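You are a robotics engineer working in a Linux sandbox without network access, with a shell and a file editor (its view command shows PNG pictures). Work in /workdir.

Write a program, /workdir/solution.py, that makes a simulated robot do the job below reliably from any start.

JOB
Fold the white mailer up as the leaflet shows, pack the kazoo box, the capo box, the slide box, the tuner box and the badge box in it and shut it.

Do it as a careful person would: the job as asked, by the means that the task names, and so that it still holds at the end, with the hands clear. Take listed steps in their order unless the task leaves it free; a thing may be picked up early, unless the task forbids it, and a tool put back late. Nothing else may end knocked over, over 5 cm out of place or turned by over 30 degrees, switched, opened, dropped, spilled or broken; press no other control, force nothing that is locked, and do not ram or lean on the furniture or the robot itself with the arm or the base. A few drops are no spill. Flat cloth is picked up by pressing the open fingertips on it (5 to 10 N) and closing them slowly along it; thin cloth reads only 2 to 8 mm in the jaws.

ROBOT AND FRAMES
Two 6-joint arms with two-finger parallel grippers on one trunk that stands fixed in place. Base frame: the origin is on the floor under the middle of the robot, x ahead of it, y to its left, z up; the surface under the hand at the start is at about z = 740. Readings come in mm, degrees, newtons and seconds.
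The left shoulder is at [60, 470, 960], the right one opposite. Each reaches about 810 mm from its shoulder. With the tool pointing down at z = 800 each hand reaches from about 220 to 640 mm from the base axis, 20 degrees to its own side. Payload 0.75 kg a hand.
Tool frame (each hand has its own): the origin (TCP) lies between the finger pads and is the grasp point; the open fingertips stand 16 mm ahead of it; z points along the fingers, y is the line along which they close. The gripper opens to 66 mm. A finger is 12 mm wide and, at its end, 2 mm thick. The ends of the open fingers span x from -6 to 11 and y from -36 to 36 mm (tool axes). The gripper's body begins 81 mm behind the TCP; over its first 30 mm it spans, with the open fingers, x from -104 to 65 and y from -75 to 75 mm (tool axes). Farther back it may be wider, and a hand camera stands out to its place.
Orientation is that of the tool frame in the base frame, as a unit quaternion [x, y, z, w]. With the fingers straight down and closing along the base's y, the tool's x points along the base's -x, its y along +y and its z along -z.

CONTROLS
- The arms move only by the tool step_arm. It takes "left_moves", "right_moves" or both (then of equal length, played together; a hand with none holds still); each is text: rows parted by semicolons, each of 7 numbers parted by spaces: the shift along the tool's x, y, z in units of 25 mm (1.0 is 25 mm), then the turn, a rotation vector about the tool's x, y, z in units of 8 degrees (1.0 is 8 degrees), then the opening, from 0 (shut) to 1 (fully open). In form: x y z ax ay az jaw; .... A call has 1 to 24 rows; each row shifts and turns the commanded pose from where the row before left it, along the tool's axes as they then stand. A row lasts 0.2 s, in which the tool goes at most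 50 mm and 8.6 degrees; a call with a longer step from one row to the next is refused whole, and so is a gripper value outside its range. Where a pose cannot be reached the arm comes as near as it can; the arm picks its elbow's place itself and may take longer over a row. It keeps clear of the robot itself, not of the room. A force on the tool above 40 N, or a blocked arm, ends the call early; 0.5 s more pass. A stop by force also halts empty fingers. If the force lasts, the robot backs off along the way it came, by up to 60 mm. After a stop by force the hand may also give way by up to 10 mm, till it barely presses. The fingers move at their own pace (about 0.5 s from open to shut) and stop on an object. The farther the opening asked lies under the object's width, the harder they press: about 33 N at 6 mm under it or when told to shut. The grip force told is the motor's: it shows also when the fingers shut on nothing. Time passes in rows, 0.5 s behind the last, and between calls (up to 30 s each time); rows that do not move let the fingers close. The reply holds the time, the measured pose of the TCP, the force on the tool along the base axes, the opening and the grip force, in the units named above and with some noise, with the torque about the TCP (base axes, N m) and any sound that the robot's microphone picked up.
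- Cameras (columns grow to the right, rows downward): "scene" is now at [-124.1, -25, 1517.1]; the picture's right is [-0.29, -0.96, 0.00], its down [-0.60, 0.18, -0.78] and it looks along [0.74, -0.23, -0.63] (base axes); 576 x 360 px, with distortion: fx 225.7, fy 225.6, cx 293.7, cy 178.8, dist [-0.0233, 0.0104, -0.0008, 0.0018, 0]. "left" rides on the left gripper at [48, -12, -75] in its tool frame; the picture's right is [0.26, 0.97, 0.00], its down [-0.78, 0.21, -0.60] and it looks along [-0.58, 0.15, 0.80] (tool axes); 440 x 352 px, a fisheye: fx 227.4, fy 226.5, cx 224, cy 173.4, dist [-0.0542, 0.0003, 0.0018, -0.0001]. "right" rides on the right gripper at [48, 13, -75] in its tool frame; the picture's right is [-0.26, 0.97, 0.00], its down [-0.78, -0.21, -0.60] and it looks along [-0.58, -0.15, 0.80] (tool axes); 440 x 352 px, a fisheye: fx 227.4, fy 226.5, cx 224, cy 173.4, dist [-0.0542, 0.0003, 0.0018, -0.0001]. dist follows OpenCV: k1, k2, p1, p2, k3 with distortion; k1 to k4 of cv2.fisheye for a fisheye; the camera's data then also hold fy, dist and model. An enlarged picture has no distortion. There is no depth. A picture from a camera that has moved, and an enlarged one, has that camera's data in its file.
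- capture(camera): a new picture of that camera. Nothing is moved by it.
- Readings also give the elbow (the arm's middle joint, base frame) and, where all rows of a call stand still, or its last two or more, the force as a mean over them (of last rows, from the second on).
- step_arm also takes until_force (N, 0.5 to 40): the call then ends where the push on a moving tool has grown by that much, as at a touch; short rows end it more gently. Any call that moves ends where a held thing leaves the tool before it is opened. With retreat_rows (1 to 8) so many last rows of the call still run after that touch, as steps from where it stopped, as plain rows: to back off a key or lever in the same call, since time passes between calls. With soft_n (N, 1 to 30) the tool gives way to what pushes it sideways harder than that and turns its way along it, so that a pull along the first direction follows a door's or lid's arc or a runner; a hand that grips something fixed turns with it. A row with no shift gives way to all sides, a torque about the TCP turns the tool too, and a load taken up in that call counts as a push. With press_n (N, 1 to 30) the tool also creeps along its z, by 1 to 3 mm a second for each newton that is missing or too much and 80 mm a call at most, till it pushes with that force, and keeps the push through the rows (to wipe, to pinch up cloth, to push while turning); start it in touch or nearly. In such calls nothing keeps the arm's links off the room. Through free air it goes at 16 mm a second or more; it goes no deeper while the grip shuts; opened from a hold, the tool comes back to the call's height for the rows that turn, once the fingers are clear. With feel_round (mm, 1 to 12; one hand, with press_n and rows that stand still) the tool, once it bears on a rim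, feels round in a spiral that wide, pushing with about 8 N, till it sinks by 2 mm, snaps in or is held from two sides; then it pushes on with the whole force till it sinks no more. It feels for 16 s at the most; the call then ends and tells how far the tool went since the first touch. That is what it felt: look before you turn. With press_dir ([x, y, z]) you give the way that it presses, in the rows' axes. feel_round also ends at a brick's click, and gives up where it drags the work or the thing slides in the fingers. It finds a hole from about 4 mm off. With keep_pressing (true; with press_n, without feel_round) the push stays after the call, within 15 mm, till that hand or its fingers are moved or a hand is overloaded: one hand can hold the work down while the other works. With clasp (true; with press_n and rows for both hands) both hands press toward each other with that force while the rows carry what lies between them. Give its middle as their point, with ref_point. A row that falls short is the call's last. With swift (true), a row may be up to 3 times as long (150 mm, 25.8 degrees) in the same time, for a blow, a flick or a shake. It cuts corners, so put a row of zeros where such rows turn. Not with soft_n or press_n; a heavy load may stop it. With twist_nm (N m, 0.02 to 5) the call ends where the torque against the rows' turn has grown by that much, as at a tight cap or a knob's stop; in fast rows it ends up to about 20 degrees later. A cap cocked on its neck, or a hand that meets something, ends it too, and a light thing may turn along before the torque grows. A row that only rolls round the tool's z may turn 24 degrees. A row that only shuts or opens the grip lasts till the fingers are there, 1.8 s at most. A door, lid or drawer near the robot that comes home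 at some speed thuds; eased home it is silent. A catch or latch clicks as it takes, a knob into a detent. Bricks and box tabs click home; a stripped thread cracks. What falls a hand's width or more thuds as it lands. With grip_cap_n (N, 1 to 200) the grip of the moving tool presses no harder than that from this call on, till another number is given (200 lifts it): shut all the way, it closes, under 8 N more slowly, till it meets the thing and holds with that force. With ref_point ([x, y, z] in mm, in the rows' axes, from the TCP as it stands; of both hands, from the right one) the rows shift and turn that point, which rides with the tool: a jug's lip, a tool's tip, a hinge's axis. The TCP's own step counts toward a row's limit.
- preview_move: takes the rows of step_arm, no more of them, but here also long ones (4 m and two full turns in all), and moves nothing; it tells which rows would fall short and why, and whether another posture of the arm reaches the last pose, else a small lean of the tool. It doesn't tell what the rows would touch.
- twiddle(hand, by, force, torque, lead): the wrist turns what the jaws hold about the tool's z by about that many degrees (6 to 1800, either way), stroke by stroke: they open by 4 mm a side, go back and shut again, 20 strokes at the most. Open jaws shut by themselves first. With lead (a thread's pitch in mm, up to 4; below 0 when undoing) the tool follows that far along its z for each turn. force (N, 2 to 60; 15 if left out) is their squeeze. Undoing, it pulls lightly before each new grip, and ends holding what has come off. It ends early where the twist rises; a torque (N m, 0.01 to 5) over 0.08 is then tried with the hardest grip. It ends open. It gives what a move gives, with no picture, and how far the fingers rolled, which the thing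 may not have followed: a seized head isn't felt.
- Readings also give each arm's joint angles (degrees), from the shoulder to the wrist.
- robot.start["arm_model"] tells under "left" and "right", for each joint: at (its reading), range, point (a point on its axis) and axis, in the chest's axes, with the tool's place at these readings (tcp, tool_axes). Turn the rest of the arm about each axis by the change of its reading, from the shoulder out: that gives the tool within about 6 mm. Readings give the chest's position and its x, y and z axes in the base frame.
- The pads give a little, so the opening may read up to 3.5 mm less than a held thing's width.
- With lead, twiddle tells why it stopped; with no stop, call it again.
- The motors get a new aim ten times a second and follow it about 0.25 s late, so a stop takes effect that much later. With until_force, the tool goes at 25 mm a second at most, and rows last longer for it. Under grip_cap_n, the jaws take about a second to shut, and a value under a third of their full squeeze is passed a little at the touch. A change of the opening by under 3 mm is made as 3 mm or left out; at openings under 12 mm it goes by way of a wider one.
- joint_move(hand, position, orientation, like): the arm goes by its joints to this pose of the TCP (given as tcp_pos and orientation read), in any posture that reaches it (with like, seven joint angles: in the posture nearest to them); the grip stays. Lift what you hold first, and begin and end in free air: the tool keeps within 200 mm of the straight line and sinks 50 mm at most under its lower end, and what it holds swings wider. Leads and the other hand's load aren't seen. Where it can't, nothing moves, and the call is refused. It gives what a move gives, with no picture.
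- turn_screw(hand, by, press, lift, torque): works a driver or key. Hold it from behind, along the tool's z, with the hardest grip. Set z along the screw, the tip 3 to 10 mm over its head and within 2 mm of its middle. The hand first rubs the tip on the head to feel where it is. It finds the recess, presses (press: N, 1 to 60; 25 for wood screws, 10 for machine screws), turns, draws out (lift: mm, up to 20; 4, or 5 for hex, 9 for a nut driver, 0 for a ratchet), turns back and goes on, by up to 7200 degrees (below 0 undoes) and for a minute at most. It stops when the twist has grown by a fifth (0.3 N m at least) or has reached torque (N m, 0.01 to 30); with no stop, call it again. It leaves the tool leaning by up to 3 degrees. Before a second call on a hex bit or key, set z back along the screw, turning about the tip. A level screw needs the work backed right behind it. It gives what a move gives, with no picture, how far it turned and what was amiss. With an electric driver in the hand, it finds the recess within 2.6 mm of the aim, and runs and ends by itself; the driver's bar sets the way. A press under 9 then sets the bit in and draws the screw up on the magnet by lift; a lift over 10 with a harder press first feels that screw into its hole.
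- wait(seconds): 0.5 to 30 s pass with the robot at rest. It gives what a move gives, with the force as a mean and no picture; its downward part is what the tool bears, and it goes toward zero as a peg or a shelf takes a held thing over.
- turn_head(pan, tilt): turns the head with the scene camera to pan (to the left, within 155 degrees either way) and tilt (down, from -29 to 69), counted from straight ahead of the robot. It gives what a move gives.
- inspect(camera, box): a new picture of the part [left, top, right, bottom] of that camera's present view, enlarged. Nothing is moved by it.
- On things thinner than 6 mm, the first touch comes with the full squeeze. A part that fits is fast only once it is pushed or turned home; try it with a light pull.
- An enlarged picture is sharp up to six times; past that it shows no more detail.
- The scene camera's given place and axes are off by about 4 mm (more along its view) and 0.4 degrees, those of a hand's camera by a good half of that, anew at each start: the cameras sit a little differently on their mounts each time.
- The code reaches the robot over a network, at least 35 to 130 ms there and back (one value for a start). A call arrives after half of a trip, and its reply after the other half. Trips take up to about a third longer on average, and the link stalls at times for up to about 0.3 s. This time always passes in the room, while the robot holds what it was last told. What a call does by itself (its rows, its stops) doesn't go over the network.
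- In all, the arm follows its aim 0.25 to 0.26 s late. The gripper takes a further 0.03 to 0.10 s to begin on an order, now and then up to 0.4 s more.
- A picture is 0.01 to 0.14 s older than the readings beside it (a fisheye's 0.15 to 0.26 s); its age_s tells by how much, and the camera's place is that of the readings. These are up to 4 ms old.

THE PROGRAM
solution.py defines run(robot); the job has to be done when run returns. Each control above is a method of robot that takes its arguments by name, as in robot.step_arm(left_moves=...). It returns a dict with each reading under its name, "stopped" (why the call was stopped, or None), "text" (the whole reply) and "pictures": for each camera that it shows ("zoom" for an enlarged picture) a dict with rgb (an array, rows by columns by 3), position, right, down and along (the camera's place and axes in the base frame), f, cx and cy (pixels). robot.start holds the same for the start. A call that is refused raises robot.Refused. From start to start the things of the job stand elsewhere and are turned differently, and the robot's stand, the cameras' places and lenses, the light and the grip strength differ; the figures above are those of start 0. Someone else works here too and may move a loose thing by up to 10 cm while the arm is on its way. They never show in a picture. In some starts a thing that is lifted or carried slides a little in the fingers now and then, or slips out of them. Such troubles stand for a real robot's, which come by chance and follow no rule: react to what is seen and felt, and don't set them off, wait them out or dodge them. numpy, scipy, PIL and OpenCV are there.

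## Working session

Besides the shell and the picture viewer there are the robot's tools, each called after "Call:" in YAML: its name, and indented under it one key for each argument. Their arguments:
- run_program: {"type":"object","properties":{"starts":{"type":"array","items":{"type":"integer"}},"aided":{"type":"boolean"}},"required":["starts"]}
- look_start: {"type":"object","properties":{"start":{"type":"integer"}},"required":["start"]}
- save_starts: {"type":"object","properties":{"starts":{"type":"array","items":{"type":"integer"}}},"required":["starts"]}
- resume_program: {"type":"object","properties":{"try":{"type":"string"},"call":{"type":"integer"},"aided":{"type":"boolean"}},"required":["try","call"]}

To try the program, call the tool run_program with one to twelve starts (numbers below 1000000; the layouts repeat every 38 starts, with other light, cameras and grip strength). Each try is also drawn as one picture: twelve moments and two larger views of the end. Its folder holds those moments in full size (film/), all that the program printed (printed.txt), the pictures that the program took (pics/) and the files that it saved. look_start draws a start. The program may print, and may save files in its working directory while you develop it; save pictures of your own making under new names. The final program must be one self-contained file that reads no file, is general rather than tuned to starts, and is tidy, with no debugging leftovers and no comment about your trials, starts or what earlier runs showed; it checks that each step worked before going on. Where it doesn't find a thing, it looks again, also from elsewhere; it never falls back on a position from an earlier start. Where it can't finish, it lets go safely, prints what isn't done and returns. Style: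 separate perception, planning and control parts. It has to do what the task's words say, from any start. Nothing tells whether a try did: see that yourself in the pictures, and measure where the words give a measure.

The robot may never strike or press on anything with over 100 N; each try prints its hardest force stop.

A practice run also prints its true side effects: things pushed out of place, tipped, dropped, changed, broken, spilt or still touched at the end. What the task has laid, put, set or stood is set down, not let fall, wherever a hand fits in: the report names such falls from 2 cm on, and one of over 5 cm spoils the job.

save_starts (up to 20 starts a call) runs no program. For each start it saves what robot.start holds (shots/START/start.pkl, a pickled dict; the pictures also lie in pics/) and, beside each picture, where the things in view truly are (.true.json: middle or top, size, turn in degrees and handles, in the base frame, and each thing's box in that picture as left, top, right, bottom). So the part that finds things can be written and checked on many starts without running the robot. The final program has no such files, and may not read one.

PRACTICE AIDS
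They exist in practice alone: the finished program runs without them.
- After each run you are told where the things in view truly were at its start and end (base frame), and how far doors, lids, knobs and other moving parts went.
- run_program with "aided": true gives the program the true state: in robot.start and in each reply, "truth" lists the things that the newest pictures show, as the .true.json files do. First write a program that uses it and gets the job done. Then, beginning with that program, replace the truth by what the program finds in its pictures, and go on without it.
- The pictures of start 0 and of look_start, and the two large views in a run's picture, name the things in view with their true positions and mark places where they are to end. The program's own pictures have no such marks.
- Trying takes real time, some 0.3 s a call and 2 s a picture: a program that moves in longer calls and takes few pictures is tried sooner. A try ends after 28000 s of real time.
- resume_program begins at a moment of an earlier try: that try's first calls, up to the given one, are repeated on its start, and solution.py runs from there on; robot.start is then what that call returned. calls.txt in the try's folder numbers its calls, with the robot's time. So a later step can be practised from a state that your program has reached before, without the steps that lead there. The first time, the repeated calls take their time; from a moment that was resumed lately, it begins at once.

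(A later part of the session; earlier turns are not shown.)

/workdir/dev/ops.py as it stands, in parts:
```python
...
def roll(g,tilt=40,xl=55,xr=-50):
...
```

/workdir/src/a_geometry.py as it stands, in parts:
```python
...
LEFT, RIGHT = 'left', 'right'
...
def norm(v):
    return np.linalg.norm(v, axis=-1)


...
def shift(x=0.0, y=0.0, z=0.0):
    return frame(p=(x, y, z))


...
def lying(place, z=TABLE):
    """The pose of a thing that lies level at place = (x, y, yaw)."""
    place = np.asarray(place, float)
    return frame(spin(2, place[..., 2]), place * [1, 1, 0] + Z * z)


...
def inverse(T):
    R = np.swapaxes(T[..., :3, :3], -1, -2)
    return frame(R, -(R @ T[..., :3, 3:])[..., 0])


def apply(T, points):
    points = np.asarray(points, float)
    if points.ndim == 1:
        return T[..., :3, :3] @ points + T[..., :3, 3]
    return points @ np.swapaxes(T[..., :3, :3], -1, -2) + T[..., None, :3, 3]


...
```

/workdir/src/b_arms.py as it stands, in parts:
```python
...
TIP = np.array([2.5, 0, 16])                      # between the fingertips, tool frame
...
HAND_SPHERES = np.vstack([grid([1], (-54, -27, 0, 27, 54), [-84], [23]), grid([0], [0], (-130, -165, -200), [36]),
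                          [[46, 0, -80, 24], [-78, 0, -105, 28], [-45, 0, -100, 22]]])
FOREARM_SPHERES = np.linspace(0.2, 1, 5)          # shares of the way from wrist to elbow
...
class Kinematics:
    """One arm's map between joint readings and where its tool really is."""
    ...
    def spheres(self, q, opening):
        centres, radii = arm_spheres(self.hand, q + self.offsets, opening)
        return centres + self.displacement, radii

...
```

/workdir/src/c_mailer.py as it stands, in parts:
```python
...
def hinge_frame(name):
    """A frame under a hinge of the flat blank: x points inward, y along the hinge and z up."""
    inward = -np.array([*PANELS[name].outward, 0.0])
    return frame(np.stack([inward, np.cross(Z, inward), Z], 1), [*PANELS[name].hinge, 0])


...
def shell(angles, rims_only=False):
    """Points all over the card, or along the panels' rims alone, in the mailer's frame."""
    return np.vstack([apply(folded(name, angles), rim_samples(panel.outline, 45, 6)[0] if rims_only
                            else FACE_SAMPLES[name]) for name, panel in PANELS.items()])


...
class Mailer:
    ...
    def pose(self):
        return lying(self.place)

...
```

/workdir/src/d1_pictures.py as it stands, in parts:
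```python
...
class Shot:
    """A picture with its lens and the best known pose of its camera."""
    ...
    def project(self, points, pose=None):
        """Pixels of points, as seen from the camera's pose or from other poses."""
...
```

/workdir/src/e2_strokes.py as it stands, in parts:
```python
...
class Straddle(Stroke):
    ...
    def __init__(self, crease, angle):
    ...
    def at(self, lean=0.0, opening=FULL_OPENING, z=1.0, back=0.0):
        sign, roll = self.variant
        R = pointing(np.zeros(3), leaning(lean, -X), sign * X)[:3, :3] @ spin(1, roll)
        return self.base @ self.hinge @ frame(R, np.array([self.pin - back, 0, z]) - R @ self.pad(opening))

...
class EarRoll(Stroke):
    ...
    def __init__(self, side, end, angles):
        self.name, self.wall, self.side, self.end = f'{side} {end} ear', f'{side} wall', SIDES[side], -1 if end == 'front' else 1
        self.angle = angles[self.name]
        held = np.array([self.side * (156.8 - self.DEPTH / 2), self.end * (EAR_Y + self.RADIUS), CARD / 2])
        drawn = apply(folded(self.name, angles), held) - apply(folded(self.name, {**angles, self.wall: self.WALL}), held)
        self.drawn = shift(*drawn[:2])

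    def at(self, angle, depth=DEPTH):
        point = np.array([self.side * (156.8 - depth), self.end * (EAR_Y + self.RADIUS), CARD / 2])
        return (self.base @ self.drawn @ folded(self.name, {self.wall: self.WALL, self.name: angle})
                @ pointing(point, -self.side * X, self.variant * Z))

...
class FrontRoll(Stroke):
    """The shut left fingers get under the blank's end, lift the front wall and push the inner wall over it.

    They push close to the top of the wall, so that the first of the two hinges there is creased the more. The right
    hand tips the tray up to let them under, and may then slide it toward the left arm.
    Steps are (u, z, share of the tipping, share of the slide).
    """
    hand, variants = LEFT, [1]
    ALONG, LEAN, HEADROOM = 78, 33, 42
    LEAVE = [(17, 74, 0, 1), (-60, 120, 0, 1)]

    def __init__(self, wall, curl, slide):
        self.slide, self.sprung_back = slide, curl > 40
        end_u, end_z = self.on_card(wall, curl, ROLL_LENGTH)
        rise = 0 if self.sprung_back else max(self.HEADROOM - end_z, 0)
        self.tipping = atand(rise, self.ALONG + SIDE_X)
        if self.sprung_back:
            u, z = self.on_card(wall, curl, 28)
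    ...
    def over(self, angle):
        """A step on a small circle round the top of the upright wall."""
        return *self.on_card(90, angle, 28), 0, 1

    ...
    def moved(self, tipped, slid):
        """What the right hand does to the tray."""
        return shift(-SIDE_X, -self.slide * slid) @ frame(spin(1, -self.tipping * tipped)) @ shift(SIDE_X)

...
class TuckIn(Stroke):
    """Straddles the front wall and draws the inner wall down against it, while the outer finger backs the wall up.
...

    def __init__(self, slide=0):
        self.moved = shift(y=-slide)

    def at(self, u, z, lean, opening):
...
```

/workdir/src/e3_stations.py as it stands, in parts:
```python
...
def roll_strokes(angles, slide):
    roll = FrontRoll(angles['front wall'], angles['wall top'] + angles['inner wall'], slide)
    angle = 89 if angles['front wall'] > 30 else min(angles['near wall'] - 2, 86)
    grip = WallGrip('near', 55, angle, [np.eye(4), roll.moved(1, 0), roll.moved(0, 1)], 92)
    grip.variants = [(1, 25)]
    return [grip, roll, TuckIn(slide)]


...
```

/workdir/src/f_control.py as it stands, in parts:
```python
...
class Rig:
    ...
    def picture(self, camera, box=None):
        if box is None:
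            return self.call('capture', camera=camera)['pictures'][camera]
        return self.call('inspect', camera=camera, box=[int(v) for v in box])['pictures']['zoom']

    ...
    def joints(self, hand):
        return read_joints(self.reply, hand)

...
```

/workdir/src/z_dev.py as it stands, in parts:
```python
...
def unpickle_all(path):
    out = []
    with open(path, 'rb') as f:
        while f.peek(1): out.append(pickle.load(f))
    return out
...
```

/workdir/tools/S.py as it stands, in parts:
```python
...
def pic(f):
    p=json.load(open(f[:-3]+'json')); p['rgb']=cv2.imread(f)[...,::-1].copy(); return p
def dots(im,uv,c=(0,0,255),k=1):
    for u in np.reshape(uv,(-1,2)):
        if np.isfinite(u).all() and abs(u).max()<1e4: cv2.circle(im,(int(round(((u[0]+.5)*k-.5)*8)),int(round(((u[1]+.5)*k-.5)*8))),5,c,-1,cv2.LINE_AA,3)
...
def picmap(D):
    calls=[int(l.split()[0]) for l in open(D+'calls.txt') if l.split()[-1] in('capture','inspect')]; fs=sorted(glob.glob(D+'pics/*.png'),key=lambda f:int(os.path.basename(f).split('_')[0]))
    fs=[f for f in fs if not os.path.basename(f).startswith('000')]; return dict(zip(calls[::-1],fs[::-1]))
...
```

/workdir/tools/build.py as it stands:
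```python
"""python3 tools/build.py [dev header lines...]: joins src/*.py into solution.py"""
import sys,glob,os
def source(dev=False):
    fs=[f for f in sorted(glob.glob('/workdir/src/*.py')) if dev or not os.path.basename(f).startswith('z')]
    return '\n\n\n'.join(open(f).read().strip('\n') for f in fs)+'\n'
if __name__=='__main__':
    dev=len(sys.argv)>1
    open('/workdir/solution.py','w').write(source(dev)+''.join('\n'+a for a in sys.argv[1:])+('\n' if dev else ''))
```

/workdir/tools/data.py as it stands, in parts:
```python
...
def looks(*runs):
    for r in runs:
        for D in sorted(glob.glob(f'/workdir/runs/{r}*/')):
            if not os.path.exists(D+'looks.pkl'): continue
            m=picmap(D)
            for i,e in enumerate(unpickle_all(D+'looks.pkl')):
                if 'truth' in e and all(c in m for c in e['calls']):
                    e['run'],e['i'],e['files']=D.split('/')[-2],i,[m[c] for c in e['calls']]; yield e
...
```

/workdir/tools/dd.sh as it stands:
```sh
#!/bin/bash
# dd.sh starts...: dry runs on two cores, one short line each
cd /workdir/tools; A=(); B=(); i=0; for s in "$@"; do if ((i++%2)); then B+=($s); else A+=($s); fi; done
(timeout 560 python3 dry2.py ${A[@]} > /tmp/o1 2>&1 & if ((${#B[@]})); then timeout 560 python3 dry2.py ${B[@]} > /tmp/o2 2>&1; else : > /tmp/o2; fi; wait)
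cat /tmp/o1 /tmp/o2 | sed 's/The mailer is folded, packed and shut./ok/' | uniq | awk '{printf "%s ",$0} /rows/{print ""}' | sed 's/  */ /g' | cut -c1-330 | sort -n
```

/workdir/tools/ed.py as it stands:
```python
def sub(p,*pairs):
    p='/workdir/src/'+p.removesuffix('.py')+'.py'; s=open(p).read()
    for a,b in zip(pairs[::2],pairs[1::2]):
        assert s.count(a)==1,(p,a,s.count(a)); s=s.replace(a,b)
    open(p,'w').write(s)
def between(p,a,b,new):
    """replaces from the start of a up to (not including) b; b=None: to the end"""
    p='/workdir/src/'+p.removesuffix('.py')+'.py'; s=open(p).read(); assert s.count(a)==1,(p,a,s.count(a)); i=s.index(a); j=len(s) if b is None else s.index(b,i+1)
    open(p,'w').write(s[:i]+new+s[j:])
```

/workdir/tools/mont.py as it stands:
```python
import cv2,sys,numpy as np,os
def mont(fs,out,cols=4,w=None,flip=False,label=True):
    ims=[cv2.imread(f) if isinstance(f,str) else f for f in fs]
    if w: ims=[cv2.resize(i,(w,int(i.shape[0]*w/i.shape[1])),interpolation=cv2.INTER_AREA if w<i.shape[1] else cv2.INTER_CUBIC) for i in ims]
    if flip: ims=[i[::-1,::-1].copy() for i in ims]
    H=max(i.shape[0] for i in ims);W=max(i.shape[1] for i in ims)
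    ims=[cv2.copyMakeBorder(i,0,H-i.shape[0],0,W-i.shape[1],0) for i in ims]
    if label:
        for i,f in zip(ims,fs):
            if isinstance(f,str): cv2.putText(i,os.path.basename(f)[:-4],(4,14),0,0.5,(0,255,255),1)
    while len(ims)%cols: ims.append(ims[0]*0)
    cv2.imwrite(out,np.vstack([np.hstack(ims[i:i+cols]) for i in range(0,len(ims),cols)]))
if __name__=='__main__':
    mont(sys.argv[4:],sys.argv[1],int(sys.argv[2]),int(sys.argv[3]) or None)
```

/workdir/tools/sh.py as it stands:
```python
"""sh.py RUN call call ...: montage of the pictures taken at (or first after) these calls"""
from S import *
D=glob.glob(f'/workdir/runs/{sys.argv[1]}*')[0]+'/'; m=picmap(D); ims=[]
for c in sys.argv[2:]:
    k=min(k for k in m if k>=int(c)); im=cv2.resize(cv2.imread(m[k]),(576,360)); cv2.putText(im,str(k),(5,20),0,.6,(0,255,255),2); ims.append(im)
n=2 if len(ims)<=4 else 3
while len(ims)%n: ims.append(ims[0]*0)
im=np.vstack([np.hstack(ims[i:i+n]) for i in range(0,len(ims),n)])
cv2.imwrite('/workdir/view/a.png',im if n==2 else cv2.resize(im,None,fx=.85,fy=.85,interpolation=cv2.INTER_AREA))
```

```bash
cd /workdir; sed -n 1,58p src/b_arms.py; cat src/e1_room.py
```

```text
# ======================================================================================================
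# Models: the arms
# ======================================================================================================

SIDE, OTHER = {LEFT: -1, RIGHT: 1}, {LEFT: RIGHT, RIGHT: LEFT}
SHOULDER = {hand: np.array([60.0, -470 * side, 960]) for hand, side in SIDE.items()}
UPPER_ARM, FOREARM, HAND = np.array([60.0, 0, 300]), 300.0, 200.0
JOINT_LOW = np.array([-175, -104, 2, -175, -105, -175.0])
JOINT_HIGH = np.array([175, 70, 178, 175, 126, 175.0])
FULL_OPENING, FULL_SQUEEZE = 66.0, 200
TIP = np.array([2.5, 0, 16])                      # between the fingertips, tool frame
TRUNK_FRONT = 184.0                               # the hands stay ahead of this

# Corners of the gripper's body, and spheres (x, y, z, radius) that cover it.
HAND_CORNERS = np.vstack([grid((-19, 21), (-75, 75), (-72, -97)), grid([-104], (-22, 22), (-95, -118)),
                          grid([65], (-22, 22), (-72, -88)), grid((-35, 35), (-35, 35), (-130, -200))])
HAND_SPHERES = np.vstack([grid([1], (-54, -27, 0, 27, 54), [-84], [23]), grid([0], [0], (-130, -165, -200), [36]),
                          [[46, 0, -80, 24], [-78, 0, -105, 28], [-45, 0, -100, 22]]])
FOREARM_SPHERES = np.linspace(0.2, 1, 5)          # shares of the way from wrist to elbow

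# The soft joints: give under gravity (deg per N m), under a push (N m per deg), and their dead band (deg).
SAG = np.array([0, 0.175, 0.1, 0.5, 0.3, 0])
STIFFNESS = np.array([2.9, 4.4, 5.0, 1.0, 2.3, 0.45])
DEAD_BAND = np.array([0.155, 0.55, 0.45, 0.18, 0.28, 0.19])
DEAD_BAND_PER_LOAD = np.array([0, 0.42, 0, 0, 0, 0])


def links(hand, q):
    """Elbow, wrist and the orientations of the six links."""
    signs = (SIDE[hand], 1, 1, SIDE[hand], 1, SIDE[hand])
    turns = [spin(axis, sign * q[..., i]) for i, (axis, sign) in enumerate(zip((2, 1, 1, 2, 1, 2), signs))]
    R = list(itertools.accumulate(turns, np.matmul))
    elbow = SHOULDER[hand] + R[1] @ UPPER_ARM
    return elbow, elbow + R[2][..., 2] * FOREARM, R


def tool_pose(hand, q):
    _, wrist, R = links(hand, q)
    return frame(R[5], wrist + R[5][..., 2] * HAND)


def joint_angles(hand, T):
    """Inverse kinematics with the elbow up and the wrist bent forward; NaN where out of reach."""
    w = T[..., :3, 3] - T[..., :3, 2] * HAND - SHOULDER[hand]
    upper, crook = norm(UPPER_ARM), atand(UPPER_ARM[0], UPPER_ARM[2])
    with np.errstate(invalid='ignore'):
        bend = np.degrees(np.arccos((norm(w) ** 2 - upper ** 2 - FOREARM ** 2) / (2 * upper * FOREARM)))
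    pan = atand(w[..., 1], w[..., 0])
    lift = atand(norm(w[..., :2]), w[..., 2]) - atand(FOREARM * sind(bend), upper + FOREARM * cosd(bend))
    M = np.swapaxes(spin(2, pan) @ spin(1, lift + bend), -1, -2) @ T[..., :3, :3]
    side = SIDE[hand]
    return np.stack([side * pan, lift - crook, bend + crook, side * atand(M[..., 1, 2], M[..., 0, 2]),
                     atand(norm(M[..., :2, 2]), M[..., 2, 2]), side * atand(M[..., 2, 1], -M[..., 2, 0])], -1)


def joint_axes(hand, q):
    """A point on each joint's axis, and its direction."""
    elbow, wrist, R = links(hand, q)
# ======================================================================================================
# Planning: room to move
# ======================================================================================================

LOADED_BOARD, CLOTH_HEIGHT = 35.0, 55.0
PARKED = {hand: pointing(np.array([285, -540 * side, 1045.0]), -Z, Y) for hand, side in SIDE.items()}


class Room:
    """Distances to what must not be touched: the robot's trunk, the leaflet and the things on the table."""

    def __init__(self, survey=None, load=LOADED_BOARD):
        x, y = np.meshgrid(MAP_X, MAP_Y, indexing='ij')
        heights, self.table = np.zeros(x.shape), np.ones(x.shape, bool)
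        if survey:
            self.table = survey.table
            heights[survey.clutter] = CLOTH_HEIGHT
            heights[survey.board] = BOARD_HEIGHT
            heights[ndimage.binary_erosion(survey.board, iterations=3)] = load
            across, back, _ = apply(inverse(lying(survey.leaflet)), np.dstack([x, y, x * 0])).transpose(2, 0, 1)
            (_, foot, _), _, (half, ridge, top), _ = LEAFLET_FACE
            easel = (np.abs(across) < half + 5) & (back > foot - 5) & (back < -foot)
            heights[easel] = np.interp(back, [foot - 10, ridge], [0, top])[easel]
        levels = np.arange(0, 400, CELL)
        taken = (levels < heights[..., None]) | ((x < TRUNK_FRONT)[..., None] & (levels > 25))
        self.distances, self.insets = self.depths(~taken), self.depths(self.table)

    @staticmethod
    def depths(mask):
        return ((ndimage.distance_transform_edt(mask) - ndimage.distance_transform_edt(~mask)) * CELL).astype(np.float32)

    @staticmethod
    def look_up(values, points):
        cells = (np.nan_to_num(points) - [MAP_X[0], MAP_Y[0], TABLE]) / CELL + 0.5
        return values[tuple(np.clip(cells[..., i], 0, n - 1).astype(np.int32) for i, n in enumerate(values.shape))]

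    def clearance(self, points):
        return self.look_up(self.distances, points) - CELL / 2

    def inset(self, points):
        """How far points lie within the table's edge."""
        return self.look_up(self.insets, points) - CELL / 2


def joint_path(arm, poses):
    """Joint readings along a path of poses, without jumps of the wrist."""
    return np.unwrap(arm.joints(poses), period=360, axis=-2)


def joint_leeway(q):
    """How far a posture is from the joints' ends, from a stretched elbow and from a straight wrist."""
    ends = np.minimum(q - JOINT_LOW, JOINT_HIGH - 3 - q).min(-1)
    return np.nan_to_num(np.minimum(ends, np.minimum((q[..., 2] - 27) * 0.7, q[..., 4] - 12)), nan=-50)


def ease(arm, room, paths):
    """The least leeway along paths (..., n, 4, 4), in degrees of the joints and half millimetres of room."""
    spheres = np.vstack([HAND_SPHERES, [[*TIP - 5 * Z, 5], [0, 0, -35, 22]]])
    free = (room.clearance(apply(paths, spheres[:, :3])) - spheres[:, 3]).min(-1) / 2
    q = joint_path(arm, paths)
    flips = (np.abs(np.diff(q[..., 3], axis=-1)) > 100).any(-1)
    return np.minimum(joint_leeway(q), free).min(-1) - 30 * flips


def plan_travel(arm, room, start, goal, opening, obstacles, load=0):
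    """A joint path between two postures that keeps off the table, the room and the obstacle points."""
    tree = cKDTree(obstacles)

    def clearances(path):
        centres, radii = arm.spheres(path, opening)
        radii[0] += load
        fixed = np.minimum(room.clearance(centres), centres[..., 2] - TABLE) - radii
        return np.minimum(fixed[:, :-len(FOREARM_SPHERES)].min(1), (tree.query(centres)[0] - radii).min(1))

    def through(postures):
        return np.vstack([start] + [np.linspace(a, b, int(np.abs(b - a).max() / 2.5) + 2)[1:]
                                    for a, b in zip([start] + postures, postures)])

    def raised(q, height):
        pose = arm.pose(q)
        inward = unit((SHOULDER[arm.hand] + 150 * X - pose[:3, 3]) * [1, 1, 0])
        options = arm.joints(np.array([shift(*(height * Z + pull * inward)) @ pose for pull in (0, 30, 60, 100)]))
        return list(options[joint_leeway(options) > 0][:1])

    routes = [[]] + [raised(start, up) + raised(goal, down) for up, down in
                     ((0, 50), (50, 0), (50, 50), (110, 110), (0, 170), (170, 0), (170, 170), (240, 240))]
    routes += [raised(start, up) + [arm.joints(PARKED[arm.hand])] + raised(goal, up) for up in (0, 80, 170)]
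    best = (-np.inf, None)
    for route in routes:
        path = through(route + [goal])
        free = clearances(path)
        steps = np.arange(len(path))
        wanted = np.minimum(np.minimum(free[0] + 2 * steps, free[-1] + 2 * steps[::-1]) - 4, 22)
        spare = (free - wanted).min()
        if spare >= 0:
            return path[::-2][::-1]
        if spare > best[0]:
            best = spare, path
    if best[0] < -15:
        raise Setback(f'no free way for the {arm.hand} hand')
    return best[1]


def plan_calibration(arm, room, blank, mount, count):
    """Postures, as unlike each other as may be, from which the hand camera sees much of the blank."""
    rng = np.random.default_rng(0)
    n = 6000
    tilt = spin(2, rng.uniform(-180, 180, n))
    R = tilt @ spin(0, rng.uniform(0, 55, n)) @ np.swapaxes(tilt, 1, 2) @ spin(2, rng.uniform(-180, 180, n)) @ spin(1, 180)
    tips = apply(blank, rng.uniform((-200, -450, 55), (200, 300, 150), (n, 3)))
    poses = frame(R, tips - R @ TIP)
    rim = apply(inverse(poses @ mount), apply(blank, BLANK_RIM[::3]))
    seen = (np.abs(rim[..., 0]) < 1.1 * rim[..., 2]) & (rim[..., 1] > -0.8 * rim[..., 2]) & (rim[..., 1] < 0.3 * rim[..., 2])
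    worth = (seen * np.minimum(300 / norm(rim), 1)).mean(1)
    usable = (ease(arm, room, poses[:, None]) > 14) & (apply(poses, HAND_CORNERS)[..., 2].min(1) > TABLE + 50)
    order = np.argsort(-worth * usable)[:max(min(np.sum(usable & (worth > 0.3)), 500), min(usable.sum(), 60))]
    postures = arm.joints(poses[order])
    scaled = postures / (postures.std(0) + 1e-6)
    chosen = [0]
    while len(chosen) < count:
        chosen.append(int(norm(scaled[:, None] - scaled[chosen]).min(1).argmax()))
    tour = [chosen.pop(0)]
    while chosen:
        tour.append(chosen.pop(int(np.abs(postures[chosen] - postures[tour[-1]]).max(1).argmin())))
    return postures[tour]
```

```bash
cd /workdir/tools; export OMP_NUM_THREADS=1 PYTHONPATH=$PYTHONPATH:.; cat > /tmp/t.py <<'EOF'
from S import *
for name,p in (('2',(446,-194,198.8)),('6',(376,-253,188.2)),('21',(420,-233,180.8)),('24',(431,-205,185.3)),('x',(446,-194,170)),('x',(380,-194,200))):
    r=FrontRoll(0,0,0); r.base=lying(p); t=TuckIn(); t.base=lying(p); t.variant=-1
    R=t.at(*t.LAND[-1]); kr,kl=Kinematics(RIGHT),Kinematics(LEFT); qr=kr.joints(R); cr,rr=kr.spheres(qr,32)
    out=[]
    for L in (r.at(24,59,0,0),r.at(28,70,0,0),r.at(17,74,0,0)):
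        cl,rl=kl.spheres(kl.joints(L),0); d=norm(cl[:,None]-cr)-rl[:,None]-rr; i,j=np.unravel_index(d.argmin(),d.shape); out.append('%.0f (%d,%d)'%(d.min(),i,j))
    print(name,out, norm((R-L)[:3,3]).round(), 'wrists',norm(apply(R,-200*Z)-apply(L,-200*Z)).round(), apply(inverse(R),apply(L,[[0,75,-85],[0,-75,-85],[-104,0,-105],[65,0,-80]])).round().tolist())
EOF
python3 /tmp/t.py; grep -n "^52[0-1] " ../runs/098_start2/calls.txt | cut -c1-400;  ./dd.sh 0 2 6 18
```

```text
2 ['19 (12,16)', '13 (17,20)', '14 (17,20)'] 154.0 wrists 184.0 [[71.0, 48.0, -119.0], [221.0, 48.0, -119.0], [146.0, -28.0, -192.0], [146.0, 100.0, -79.0]]
6 ['19 (12,16)', '22 (12,16)', '30 (12,16)'] 154.0 wrists 184.0 [[71.0, 48.0, -119.0], [221.0, 48.0, -119.0], [146.0, -28.0, -192.0], [146.0, 100.0, -79.0]]
21 ['19 (12,16)', '22 (12,16)', '30 (12,16)'] 154.0 wrists 184.0 [[71.0, 48.0, -119.0], [221.0, 48.0, -119.0], [146.0, -28.0, -192.0], [146.0, 100.0, -79.0]]
24 ['19 (12,16)', '22 (12,16)', '30 (12,16)'] 154.0 wrists 184.0 [[71.0, 48.0, -119.0], [221.0, 48.0, -119.0], [146.0, -28.0, -192.0], [146.0, 100.0, -79.0]]
x ['19 (12,16)', '22 (12,16)', '30 (12,16)'] 154.0 wrists 184.0 [[71.0, 48.0, -119.0], [221.0, 48.0, -119.0], [146.0, -28.0, -192.0], [146.0, 100.0, -79.0]]
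x ['19 (12,16)', '22 (12,16)', '30 (12,16)'] 154.0 wrists 184.0 [[71.0, 48.0, -119.0], [221.0, 48.0, -119.0], [146.0, -28.0, -192.0], [146.0, 100.0, -79.0]]
520:520 897.0 s step_arm
521:521 897.8 s joint_move
0 ok lS48 r35 r12 lS20 r35 l0 r0 l0 r12 l12 r12 rows 5712 calls 550 20s 
2 ok l0 r12 l12 r12 l35 r24 l35 r12 l45 l35 r0 rows 5698 calls 555 20s 
6 ok lS35 r0 r12 r24 r35 l0 r12 rows 5376 calls 527 29s 
18 ok r12 r24 l12 r0 l45 r35 l24 r0 rows 5172 calls 500 19s 
```

```bash
cd /workdir/tools; export OMP_NUM_THREADS=1 PYTHONPATH=$PYTHONPATH:.; cat > /tmp/t.py <<'EOF'
from S import *
for name,p in (('2',(446,-194,198.8)),('6',(376,-253,188.2)),('21',(420,-233,180.8)),('24',(431,-205,185.3)),('0',(444,-208,187.6)),('x',(446,-194,170)),('x',(380,-194,200)),('x',(446,-294,200))):
    r=FrontRoll(0,0,0); r.base=lying(p); t=TuckIn(); t.base=lying(p); t.variant=-1
    kr,kl=Kinematics(RIGHT),Kinematics(LEFT); out=[]
    for R in (t.at(*t.LAND[0]),t.at(*t.LAND[-1])):
      qr=kr.joints(R); cr,rr=kr.spheres(qr,32)
      for L in (r.at(24,59,0,0),r.at(28,70,0,0),r.at(17,74,0,0),r.at(-20,95,0,0),r.at(-60,120,0,0)):
        cl,rl=kl.spheres(kl.joints(L),0); d=(norm(cl[:,None]-cr)-rl[:,None]-rr)[:,19:]; i,j=np.unravel_index(d.argmin(),d.shape); out.append('%.0f (%d,%d)'%(d.min(),i,j))
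    print(name,out,qr.round())
EOF
python3 /tmp/t.py
```

```text
2 ['61 (17,1)', '50 (17,1)', '50 (17,1)', '54 (17,1)', '71 (17,1)', '24 (17,1)', '13 (17,1)', '14 (17,1)', '26 (17,1)', '54 (17,1)'] [41. 56. 53.  0. 71. 22.]
6 ['90 (17,0)', '81 (17,0)', '80 (17,0)', '78 (17,0)', '89 (17,0)', '59 (17,0)', '51 (17,1)', '51 (17,1)', '56 (17,0)', '74 (17,0)'] [39. 39. 86.  0. 55. 31.]
21 ['85 (17,0)', '76 (17,0)', '76 (17,0)', '76 (17,0)', '90 (17,0)', '51 (17,1)', '41 (17,1)', '43 (17,1)', '55 (17,0)', '77 (17,0)'] [37. 48. 68.  0. 63. 36.]
24 ['77 (17,1)', '66 (17,1)', '67 (17,1)', '72 (17,0)', '86 (17,0)', '40 (17,1)', '31 (17,1)', '33 (17,1)', '48 (17,1)', '75 (17,0)'] [39. 53. 58.  0. 69. 34.]
0 ['71 (17,1)', '60 (17,1)', '61 (17,1)', '68 (17,1)', '83 (17,0)', '34 (17,1)', '24 (17,1)', '27 (17,1)', '42 (17,1)', '71 (17,1)'] [38. 55. 54.  0. 70. 31.]
x ['83 (17,0)', '73 (17,1)', '75 (17,0)', '80 (17,0)', '97 (17,0)', '50 (17,1)', '42 (17,1)', '47 (17,1)', '62 (17,0)', '87 (17,0)'] [36. 60. 45.  0. 75. 46.]
x ['83 (17,0)', '72 (17,1)', '72 (17,1)', '71 (17,0)', '82 (17,0)', '46 (17,1)', '36 (17,1)', '36 (17,1)', '43 (17,1)', '65 (17,1)'] [46. 45. 74.  0. 61. 26.]
x ['nan (0,0)', 'nan (0,0)', 'nan (0,0)', 'nan (0,0)', '67 (17,1)', 'nan (0,0)', 'nan (0,0)', 'nan (0,0)', 'nan (0,0)', '44 (17,1)'] [33. 43. 79.  0. 58. 13.]
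```

```bash
cd /workdir/tools; export OMP_NUM_THREADS=1 PYTHONPATH=$PYTHONPATH:.; cat > /tmp/e1.py <<'EOF'
from ed import *
sub('e2_strokes', "LEAVE = [(17, 74, 0, 1), (-60, 120, 0, 1)]", "LEAVE = [(8, 75, 0, 1), (-60, 120, 0, 1)]",
'''    def __init__(self, slide=0):
        self.moved = shift(y=-slide)
''', '''    def __init__(self, roll):
        self.moved, self.left_hand = roll.moved(0, 1), roll.at(*roll.over(80))

    def merits(self, arms, room, poses):
        """The forearm has to keep clear of the left hand, which still holds the wall."""
        leeway = super().merits(arms, room, poses)
        centres, radii = arms[RIGHT].spheres(arms[RIGHT].joints(poses @ self.at(*self.LAND[-1])), 0)
        forearm, left = slice(-len(FOREARM_SPHERES), None), apply(poses @ self.left_hand, HAND_SPHERES[:, :3])
        gaps = norm(centres[:, forearm, None] - left[:, None]) - radii[forearm, None] - HAND_SPHERES[:, 3]
        return np.fmin(leeway, (gaps.min((1, 2))[:, None] - 24) / 2)
''')
sub('e3_stations', "TuckIn(slide)]", "TuckIn(roll)]")
EOF
python3 /tmp/e1.py; ./dd.sh 0 2 6 18 21 24 11 7; cat dry2.py | head -60
```

```text
0 ok lS35 r35 r12 lS20 r35 l0 r0 l0 r12 l12 r12 rows 5763 calls 564 23s 
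2 ok l0 r12 l12 r12 l35 r24 r35 l45 l35 r0 rows 5672 calls 556 23s 
6 ok lS35 r0 r12 r24 r35 l0 r12 rows 5376 calls 527 30s 
7 ok r12 r24 l0 r0 l35 r0 l0 r0 rows 5275 calls 512 20s 
11 ok r35 l0 r0 l0 r0 l12 r12 l35 r0 rows 5329 calls 523 21s 
18 ok r12 r24 l12 r0 l45 r35 l24 r0 rows 5172 calls 500 19s 
21 ok l0 r12 l0 r0 r24 r0 r12 rows 5176 calls 500 17s 
24 ok l0 r12 l0 r0 l0 r0 l0 r12 l0 r0 rows 5293 calls 523 25s 
"""runs the job on the kinematic fake: every expectation comes true"""
from S import *
import S, fake
D='/tmp/dry'+sys.argv[1]; os.makedirs(D,exist_ok=True); os.chdir(D)
def prepare(w):
    p,w.survey,o=layout(s); w.room=Room(w.survey); w.mailer=Mailer(p); w.scene=Shot(w.rig.robot.start['pictures']['scene']); DEV['boxes']=o['boxes']
    for h in SIDE: w.rig.anchor(h); w.rig.line(h, shift(290 - w.rig.goal(h)[0, 3], -60 * SIDE[h], 30) @ w.rig.goal(h), step=30)
    w.park(RIGHT,LEFT)
def look(w):
    w.doubt=Doubt(); return True
def locate(w,item,hand=None):
    if item.name not in w.boxes:
        t=start(s)[1][item.name]; w.boxes[item.name]=Box(item,lying([*t['centre'][:2],t['yaw']],749),np.array(item.size,float))
    return w.boxes[item.name]
Packer.locate=locate; Workshop.look_from_hand=lambda *a:None; Packer.check_held=lambda *a:None
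Rig.touch_down=lambda *a:(-2.,15.); Job.MOST_ROUNDS=90; _et=Folding.enter_tabs; Folding.enter_tabs=lambda w,s:(_et(w,s),setattr(w.rig,'clicks',2)); _op=Rig.opening; Rig.opening=lambda r,h:max(_op(r,h),8*(sys._getframe(1).f_code.co_name=='tuck_in')); Folding.level=lambda *a:-2.3; Job.prepare=prepare; Workshop.look=look; Rig.settle=lambda *a:None; Rig.pose=Rig.goal; Job.take_step=S._take
def sl(w,b,t):
    L=Packer.locate; Packer.locate=lambda w,i,h=None: Box(i,t.goal,b.size)
    try: dev_slide(w,b,t)
    finally: Packer.locate=L
    w.boxes[b.item.name]=Box(b.item,t.goal,b.size)
Packer.slide_box=sl
_nm=StationPlanner.next_move
def nm(self,step,m):
    r=_nm(self,step,m); note("move?",step,r and (round(r.worth,1),round(r.leeway,1),type(r.stroke).__name__,getattr(r.stroke,"name",""),r.stroke.variant,r.stroke.merits(self.arms,self.room(step),m.pose[None]).max().round(1),r.stroke.bind(self.arms,self.room(step),m.pose) and "")); return r
StationPlanner.next_move=nm
for s in map(int,sys.argv[1:]):
    if os.path.exists('notes.txt'): os.remove('notes.txt')
    r=fake.Fake(s); t=time.time(); DEV['n']=0; print(s,end=' '); run(r); print('  ',' '.join(l.split()[3][0]+l.split()[5] for l in open('notes.txt') if l.startswith('  pick')),'rows',r.rows,'calls',DEV['n'],'%.0fs'%(time.time()-t),flush=True)
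```

```bash
cd /workdir; python3 tools/build.py "resumed('098_start0',434,'098_start2',429,'098_start18',373)" "only(5)" "DEV['stop']='far wing'" "watch_turn()" "watch('tuck_in','front wall',FRONT)"; grep -E "^(434|429|373) " runs/098_start{0,2,18}/calls.txt
```

```text
runs/098_start0/calls.txt:373 650.4 s step_arm
runs/098_start0/calls.txt:429 761.5 s step_arm
runs/098_start0/calls.txt:434 767.6 s inspect
runs/098_start2/calls.txt:373 660.1 s step_arm
runs/098_start2/calls.txt:429 773.0 s inspect
runs/098_start2/calls.txt:434 781.0 s step_arm
runs/098_start18/calls.txt:373 664.8 s inspect
runs/098_start18/calls.txt:429 759.6 s step_arm
runs/098_start18/calls.txt:434 766.7 s step_arm
```

Call:
resume_program:
  try: "098_start0"
  call: 434
  aided: true

```text
start 0: the program ran to its end; ended at 984 s after 153 calls; force stops 1, the hardest at 40 N; side effects: none; picture: runs/099_start0/film.png
truly, at the start (base frame, mm): white mailer middle [492.0, -301.0, 741.0], turned -165.0 degrees; kazoo box middle [610.0, 35.0, 760.0], turned -129.0 degrees; white mailer inside top [492.0, -303.0, 743.0], turned -165.0 degrees; capo box middle [556.0, 84.0, 759.0], turned -136.0 degrees; slide box middle [501.0, 133.0, 761.0], turned -127.0 degrees; tuner box middle [473.0, 217.0, 760.0], turned -135.0 degrees; badge box middle [414.0, 151.0, 758.0], turned -128.0 degrees; white mailer right front ear middle [333.0, -222.0, 741.0], turned to -0.0 degrees (shut 90.0, open 0.0); white mailer inner wall middle [446.0, -130.0, 741.0], turned to -0.0 degrees (shut 90.0, open 0.0); white mailer wall top middle [453.0, -158.0, 741.0], turned to -0.0 degrees (shut 90.0, open 0.0); white mailer front wall middle [461.0, -187.0, 741.0], turned to -0.0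 degrees (shut 90.0, open 0.0); order board middle [522.0, 114.0, 744.0], turned -132.0 degrees; white mailer right side middle [363.0, -335.0, 741.0], turned to 0.0 degrees (shut 90.0, open 0.0); white mailer left front ear middle [590.0, -153.0, 741.0], turned to -0.0 degrees (shut 90.0, open 0.0); white mailer right back ear middle [393.0, -449.0, 741.0], turned to 0.0 degrees (shut 90.0, open 0.0); white mailer left side middle [620.0, -267.0, 741.0], turned to 0.0 degrees (shut 90.0, open 0.0)
truly, at the end (base frame, mm): white mailer middle [433.0, -209.0, 741.0], turned 169.0 degrees; kazoo box middle [610.0, 35.0, 760.0], turned -129.0 degrees; white mailer inside top [432.0, -210.0, 743.0], turned 169.0 degrees; capo box middle [556.0, 84.0, 759.0], turned -136.0 degrees; slide box middle [501.0, 133.0, 761.0], turned -127.0 degrees; tuner box middle [473.0, 217.0, 760.0], turned -135.0 degrees; badge box middle [414.0, 151.0, 758.0], turned -128.0 degrees; white mailer lid flap middle [366.0, -542.0, 742.0], turned to 0.4 degrees (shut 90.0, open 0.0); white mailer right lid wing middle [266.0, -415.0, 742.0], turned to 0.2 degrees (shut 90.0, open 0.0); white mailer lid middle [387.0, -435.0, 741.0], turned to 0.0 degrees (shut 90.0, open 0.0); white mailer right back ear middle [336.0, -288.0, 769.0], turned to 72.9 degrees (shut 90.0, open 0.0); white mailer left lid wing middle [507.0, -463.0, 742.0], turned to 0.4 degrees (shut 90.0, open 0.0); white mailer back wall middle [409.0, -325.0, 741.0], turned to -0.0 degrees (shut 90.0, open 0.0); white mailer left back ear middle [491.0, -319.0, 769.0], turned to 73.6 degrees (shut 90.0, open 0.0)
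truly, parts that move: white mailer right front ear turns from 90 (shut) to 0 (open) degrees: -0 at the start, -26.6 to 137.6 on the way, 89.6 at the end; white mailer inner wall turns from 90 (shut) to 0 (open) degrees: -0 at the start, -0 to 109.7 on the way, 99.4 at the end; white mailer wall top turns from 90 (shut) to 0 (open) degrees: -0 at the start, -0.1 to 97.4 on the way, 79.7 at the end; white mailer front wall turns from 90 (shut) to 0 (open) degrees: -0 at the start, -0 to 91.2 on the way, 89.6 at the end; white mailer right side turns from 90 (shut) to 0 (open) degrees: 0 at the start, 0 to 148.6 on the way, 88.8 at the end; white mailer left front ear turns from 90 (shut) to 0 (open) degrees: -0 at the start, -19 to 119.8 on the way, 89.6 at the end; white mailer right back ear turns from 90 (shut) to 0 (open) degrees: 0 at the start, -26.8 to 132.6 on the way, 72.9 at the end; white mailer left side turns from 90 (shut) to 0 (open) degrees: 0 at the start, 0 to 145 on the way, 88.8 at the end
Setback: the inner wall has slipped away.
Stopping: dev stop. Not done: far wing, near wing, flap, back wall, packing, lid.
```

```bash
cd /workdir; cut -c1-170 runs/099_start0/notes.txt
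```

```text
resumed 098_start0 434
move_mailer [ 443. -249.  180.] @434 t=768
  look 436 (482,-401,204.8) nw=85 nfe=77 nbe=73 fw=82 ffe=72 fbe=74 ERR [ 2.  -0.1 -0.2] {'FW': -4}
  look 448 (441,-252,179.9)  
roll_front_wall @449 t=794
    L 459 0 -0 -0 t11 [-113.    7.] [-8.  4.]
    L 461 0 -0 -0 t11 [-112.    7.] [ 8. -5.]
    L 463 0 -0 -0 t11 [-114.    6.] [ 8. -6.]
    L 465 13 8 7 t0 [-102.    5.] [-12.   2.]
    L 468 78 6 5 t2 [-19.  77.] [-14.   0.]
  look 469 (442,-216,178.3) FW=78 wt=6 iw=5 nw=84 nfe=88 ffe=86 ERR [ 9.3 -2.1 -0.6] {'nw': -38, 'ffe': -14} tilt 2
    L 473 91 31 12 t0 [15. 75.] [-20.   3.]
    L 475 91 57 11 t0 [23. 67.] [-22.   9.]
    L 477 91 64 14 t0 [23. 64.] [-19.  19.]
    L 479 91 66 15 t0 [24. 64.] [-18.  17.]
    L 481 90 69 24 t0 [24. 61.] [-14.  20.]
    L 483 90 70 30 t0 [24. 60.] [-2. 24.]
    L 485 90 72 30 t0 [24. 59.] [ 2. 18.]
  look 488 (446,-184,173.9) FW=85 wt=87 iw=24 nw=90 nfe=89 fw=90 ffe=89 unclear ERR [ -1.1 -13.1   2.3] {'wt': 6, 'ffe': -17}
tuck_in @489 t=848
    496 87 93 22 t1  in 32,53 out -0,55 l2 d31 g0 F15,24
    499 85 88 19 t3  in 8,54 out -4,55 l3 d12 g8 F16,30
    501 86 95 11 t1  in 3,55 out 2,55 l4 d0 g22 F-8,35
SETBACK the inner wall has slipped away
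let_go @501 t=871
  look 506 (436,-214,170.6) FW=51 wt=55 iw=12 nw=85 nfe=83 fw=84 ffe=83 
roll_front_wall @514 t=885
  look 518 (436,-214,170.8)  
    L 527 51 55 12 t0 [-44.  88.] [-8.  0.]
    L 529 51 55 12 t0 [-42.  87.] [-9.  1.]
    L 531 51 55 12 t0 [-43.  87.] [ 4. -3.]
    L 533 51 57 12 t0 [-24.  71.] [-10.   2.]
    L 535 87 64 14 t1 [23. 68.] [-13.   4.]
  look 536 (434,-217,169.3) FW=87 wt=64 iw=14 nw=90 nfe=89 ffe=96 ERR [ 4.8 -1.6  0.6] {'FW': -4, 'wt': 20, 'ffe': -14} tilt 1
    L 540 88 66 17 t1 [26. 66.] [-11.   5.]
    L 542 85 87 23 t0 [27. 55.] [-9.  8.]
    L 544 85 89 24 t0 [27. 54.] [-0.  7.]
    L 546 85 89 24 t0 [27. 53.] [-1.  8.]
  look 549 (434,-216,169.9) FW=85 wt=90 iw=24 fw=90 ffe=89 unclear 
tuck_in @550 t=935
    557 89 97 39 t0  in 31,30 out -3,30 l0 d32 g2 F9,8
    560 89 94 66 t0  in 19,21 out -2,21 l-0 d20 g31 F15,14
    562 89 94 67 t0  in 19,21 out -2,21 l0 d20 g30 F13,15
    564 89 94 57 t0  in 28,16 out -3,16 l0 d30 g2 F-13,0
    566 89 95 59 t0  in 28,14 out -3,14 l0 d30 g2 F10,5
    568 89 95 59 t0  in 28,13 out -3,13 l0 d30 g1 F9,4
    570 89 95 59 t0  in 29,12 out -2,12 l0 d30 g2 F-1,4
    572 90 70 110 t0  in 8,11 out -1,11 l0 d8 g31 F-5,8
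heard 573 click, click
    574 90 80 100 t2  in 8,14 out -9,21 l20 d18 g7 F-8,-1
    576 90 80 99 t0  in 30,12 out -1,12 l0 d30 g0 F12,2
    578 90 80 99 t0  in 56,13 out -11,13 l-0 d66 g0 F-11,-4
    580 90 80 99 t0  in 56,13 out -11,13 l-0 d66 g0 F-12,-3
  look 585 (437,-214,169.0) FW=90 wt=80 iw=99 
let_go @586 t=980
end 587 cpu 35
```

```bash
cd /workdir/tools; export OMP_NUM_THREADS=1 PYTHONPATH=$PYTHONPATH:.; python3 sh.py 099 463 468 473 479 485 488; ls ../runs/099_start0/pics | head -5
```

```text
485_zoom.json
485_zoom.png
487_zoom.json
487_zoom.png
488_zoom.json
```

View /workdir/view/a.png

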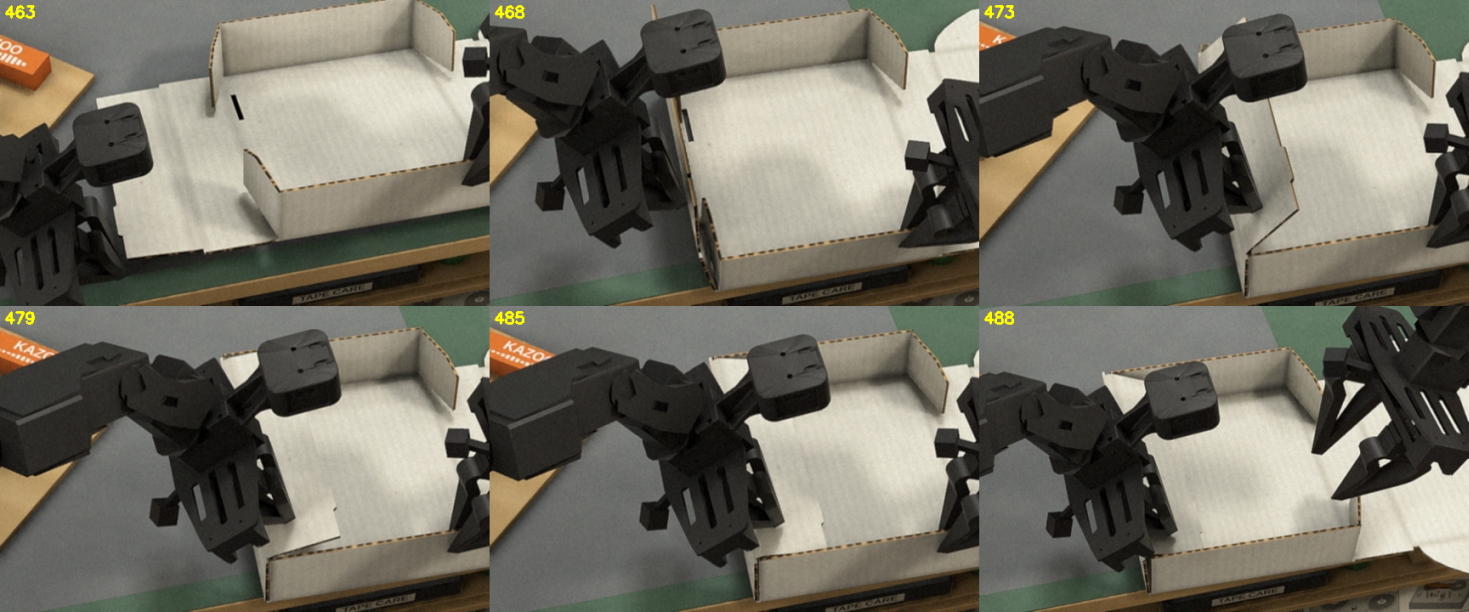

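```bash
cd /workdir/tools; export OMP_NUM_THREADS=1 PYTHONPATH=$PYTHONPATH:.; cat > /tmp/t.py <<'EOF'
from S import *
for run,calls in (('099_start0',(469,488,536,549)),('098_start0',(495,514)),('098_start2',(487,506)),('098_start21',(450,469))):
  for e in unpickle_all(f'/workdir/runs/{run}/looks.pkl'):
    if e['calls'][0] in calls:
        k,q,o=e['arms'][LEFT]; p=apply(k.pose(q),TIP); f=lambda m: apply(inverse(m.pose@hinge_frame('front wall')),p).round()
        k,q2,o=e['arms'][RIGHT]; p2=apply(k.pose(q2),TIP)
        print(run,e['calls'][0],'true',e['truth'].place,'exp',e['expected'].place,'seen',e['seen'].place,'L',p.round(),'in true',f(e['truth']),'in exp',f(e['expected']),'R',apply(inverse(e['expected'].pose),p2).round(),q.round())
EOF
python3 /tmp/t.py
```

```text
099_start0 469 true [ 441.7 -215.7  178.3] exp [ 442.7 -206.7  179.9] seen [ 451.1 -217.8  177.6] L [ 368. -103.  817.] in true [-19. -77.  77.] in exp [-12. -75.  77.] R [111.  61.  28.] [ 57.  50.  61.  24.  45. -46.]
099_start0 488 true [ 445.6 -183.7  173.9] exp [ 451.1 -217.8  177.6] seen [ 444.5 -196.8  176.2] L [ 361. -145.  793.] in true [ 62. -88.  53.] in exp [ 22. -93.  53.] R [110.  49. 124.] [ 59.  61.  44.  20.  49. -40.]
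099_start0 536 true [ 433.7 -216.7  169.3] exp [ 436.3 -213.7  170.7] seen [ 438.5 -218.3  169.8] L [ 372. -135.  808.] in true [ 23. -76.  68.] in exp [ 25. -76.  68.] R [108.  58.  29.] [ 57.  63.  37.  25.  58. -51.]
099_start0 549 true [ 433.7 -215.7  169.9] exp [ 438.5 -218.3  169.8] seen [ 434.9 -215.4  169.9] L [ 368. -139.  793.] in true [ 28. -78.  53.] in exp [ 26. -84.  53.] R [105.  53. 124.] [ 57.  65.  36.  24.  58. -51.]
098_start0 495 true [ 443.7 -207.7  187.6] exp [ 440.3 -196.6  189.6] seen [ 442.4 -206.7  187.8] L [ 349. -109.  815.] in true [-19. -80.  75.] in exp [-10. -75.  75.] R [108.  62.  28.] [ 60.  47.  67.  18.  36. -32.]
098_start0 514 true [ 437.5 -169.7  184.8] exp [ 442.4 -206.7  187.8] seen [ 440.3 -184.2  184.8] L [ 349. -144.  779.] in true [ 59. -86.  39.] in exp [ 17. -84.  39.] R [103.  51. 122.] [ 62.  59.  51.  14.  42. -27.]
098_start2 487 true [ 446.5 -197.2  198.9] exp [ 438.  -186.3  201.3] seen [ 448.6 -197.4  198.9] L [ 329. -119.  811.] in true [-20. -86.  71.] in exp [-10. -77.  71.] R [107.  64.  30.] [63. 48. 66.  6. 36. -6.]
098_start2 506 true [ 445.5 -194.2  198.8] exp [ 448.6 -197.4  198.9] seen [ 446.2 -194.5  198.9] L [ 342. -158.  799.] in true [ 24. -86.  59.] in exp [ 20. -88.  59.] R [104.  46. 124.] [64. 59. 47.  4. 43. -4.]
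098_start21 450 true [ 420.6 -236.7  180.1] exp [ 418.3 -225.5  182.3] seen [ 422.2 -237.4  179.9] L [ 341. -127.  814.] in true [-18. -79.  74.] in exp [-10. -73.  74.] R [109.  62.  29.] [ 60.  52.  59.  22.  41. -38.]
098_start21 469 true [ 419.6 -232.7  180.8] exp [ 422.2 -237.4  179.9] seen [ 420.9 -233.1  180.6] L [ 337. -168.  800.] in true [ 26. -81.  60.] in exp [ 22. -85.  60.] R [104.  51. 121.] [ 63.  63.  39.  18.  47. -32.]
```

```bash
cd /workdir/tools; export OMP_NUM_THREADS=1 PYTHONPATH=$PYTHONPATH:.; cat > /tmp/t.py <<'EOF'
from S import *
D='/workdir/runs/099_start0/'; m=picmap(D); ims=[]
e=[e for e in unpickle_all(D+'looks.pkl') if e['calls'][0]==488][0]
for c in (485,488,489,496):
    sh=Shot(pic(m[c]),e['corr']); im=cv2.resize(sh.picture['rgb'][...,::-1].copy(),None,fx=1,fy=1)
    for M,col in ((e['truth'],(0,255,0)),(e['seen'],(0,0,255))):
        dots(im,sh.project(apply(M.pose,shell(M.angles,True))),col)
    k,q,o=e['arms'][LEFT]; dots(im,sh.project(apply(k.pose(q),TIP)[None]),(255,255,0))
    print(im.shape); ims.append(cv2.resize(im,(720,450),interpolation=cv2.INTER_CUBIC))
cv2.imwrite('/workdir/view/a.png',np.vstack([np.hstack(ims[:2]),np.hstack(ims[2:])]))
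EOF
python3 /tmp/t.py; grep -E "^(48[3-9]|49[0-6]) " ../runs/099_start0/calls.txt
```

```text
(358, 576, 3)
(358, 576, 3)
(358, 576, 3)
(358, 576, 3)
483 843.8 s inspect
484 844.8 s step_arm
485 844.9 s inspect
486 846.1 s step_arm
487 848.3 s step_arm
488 848.4 s inspect
489 848.5 s inspect
490 857.1 s step_arm
491 858.9 s step_arm
492 859.0 s inspect
493 859.8 s step_arm
494 859.9 s inspect
495 864.2 s step_arm
496 864.3 s inspect
```

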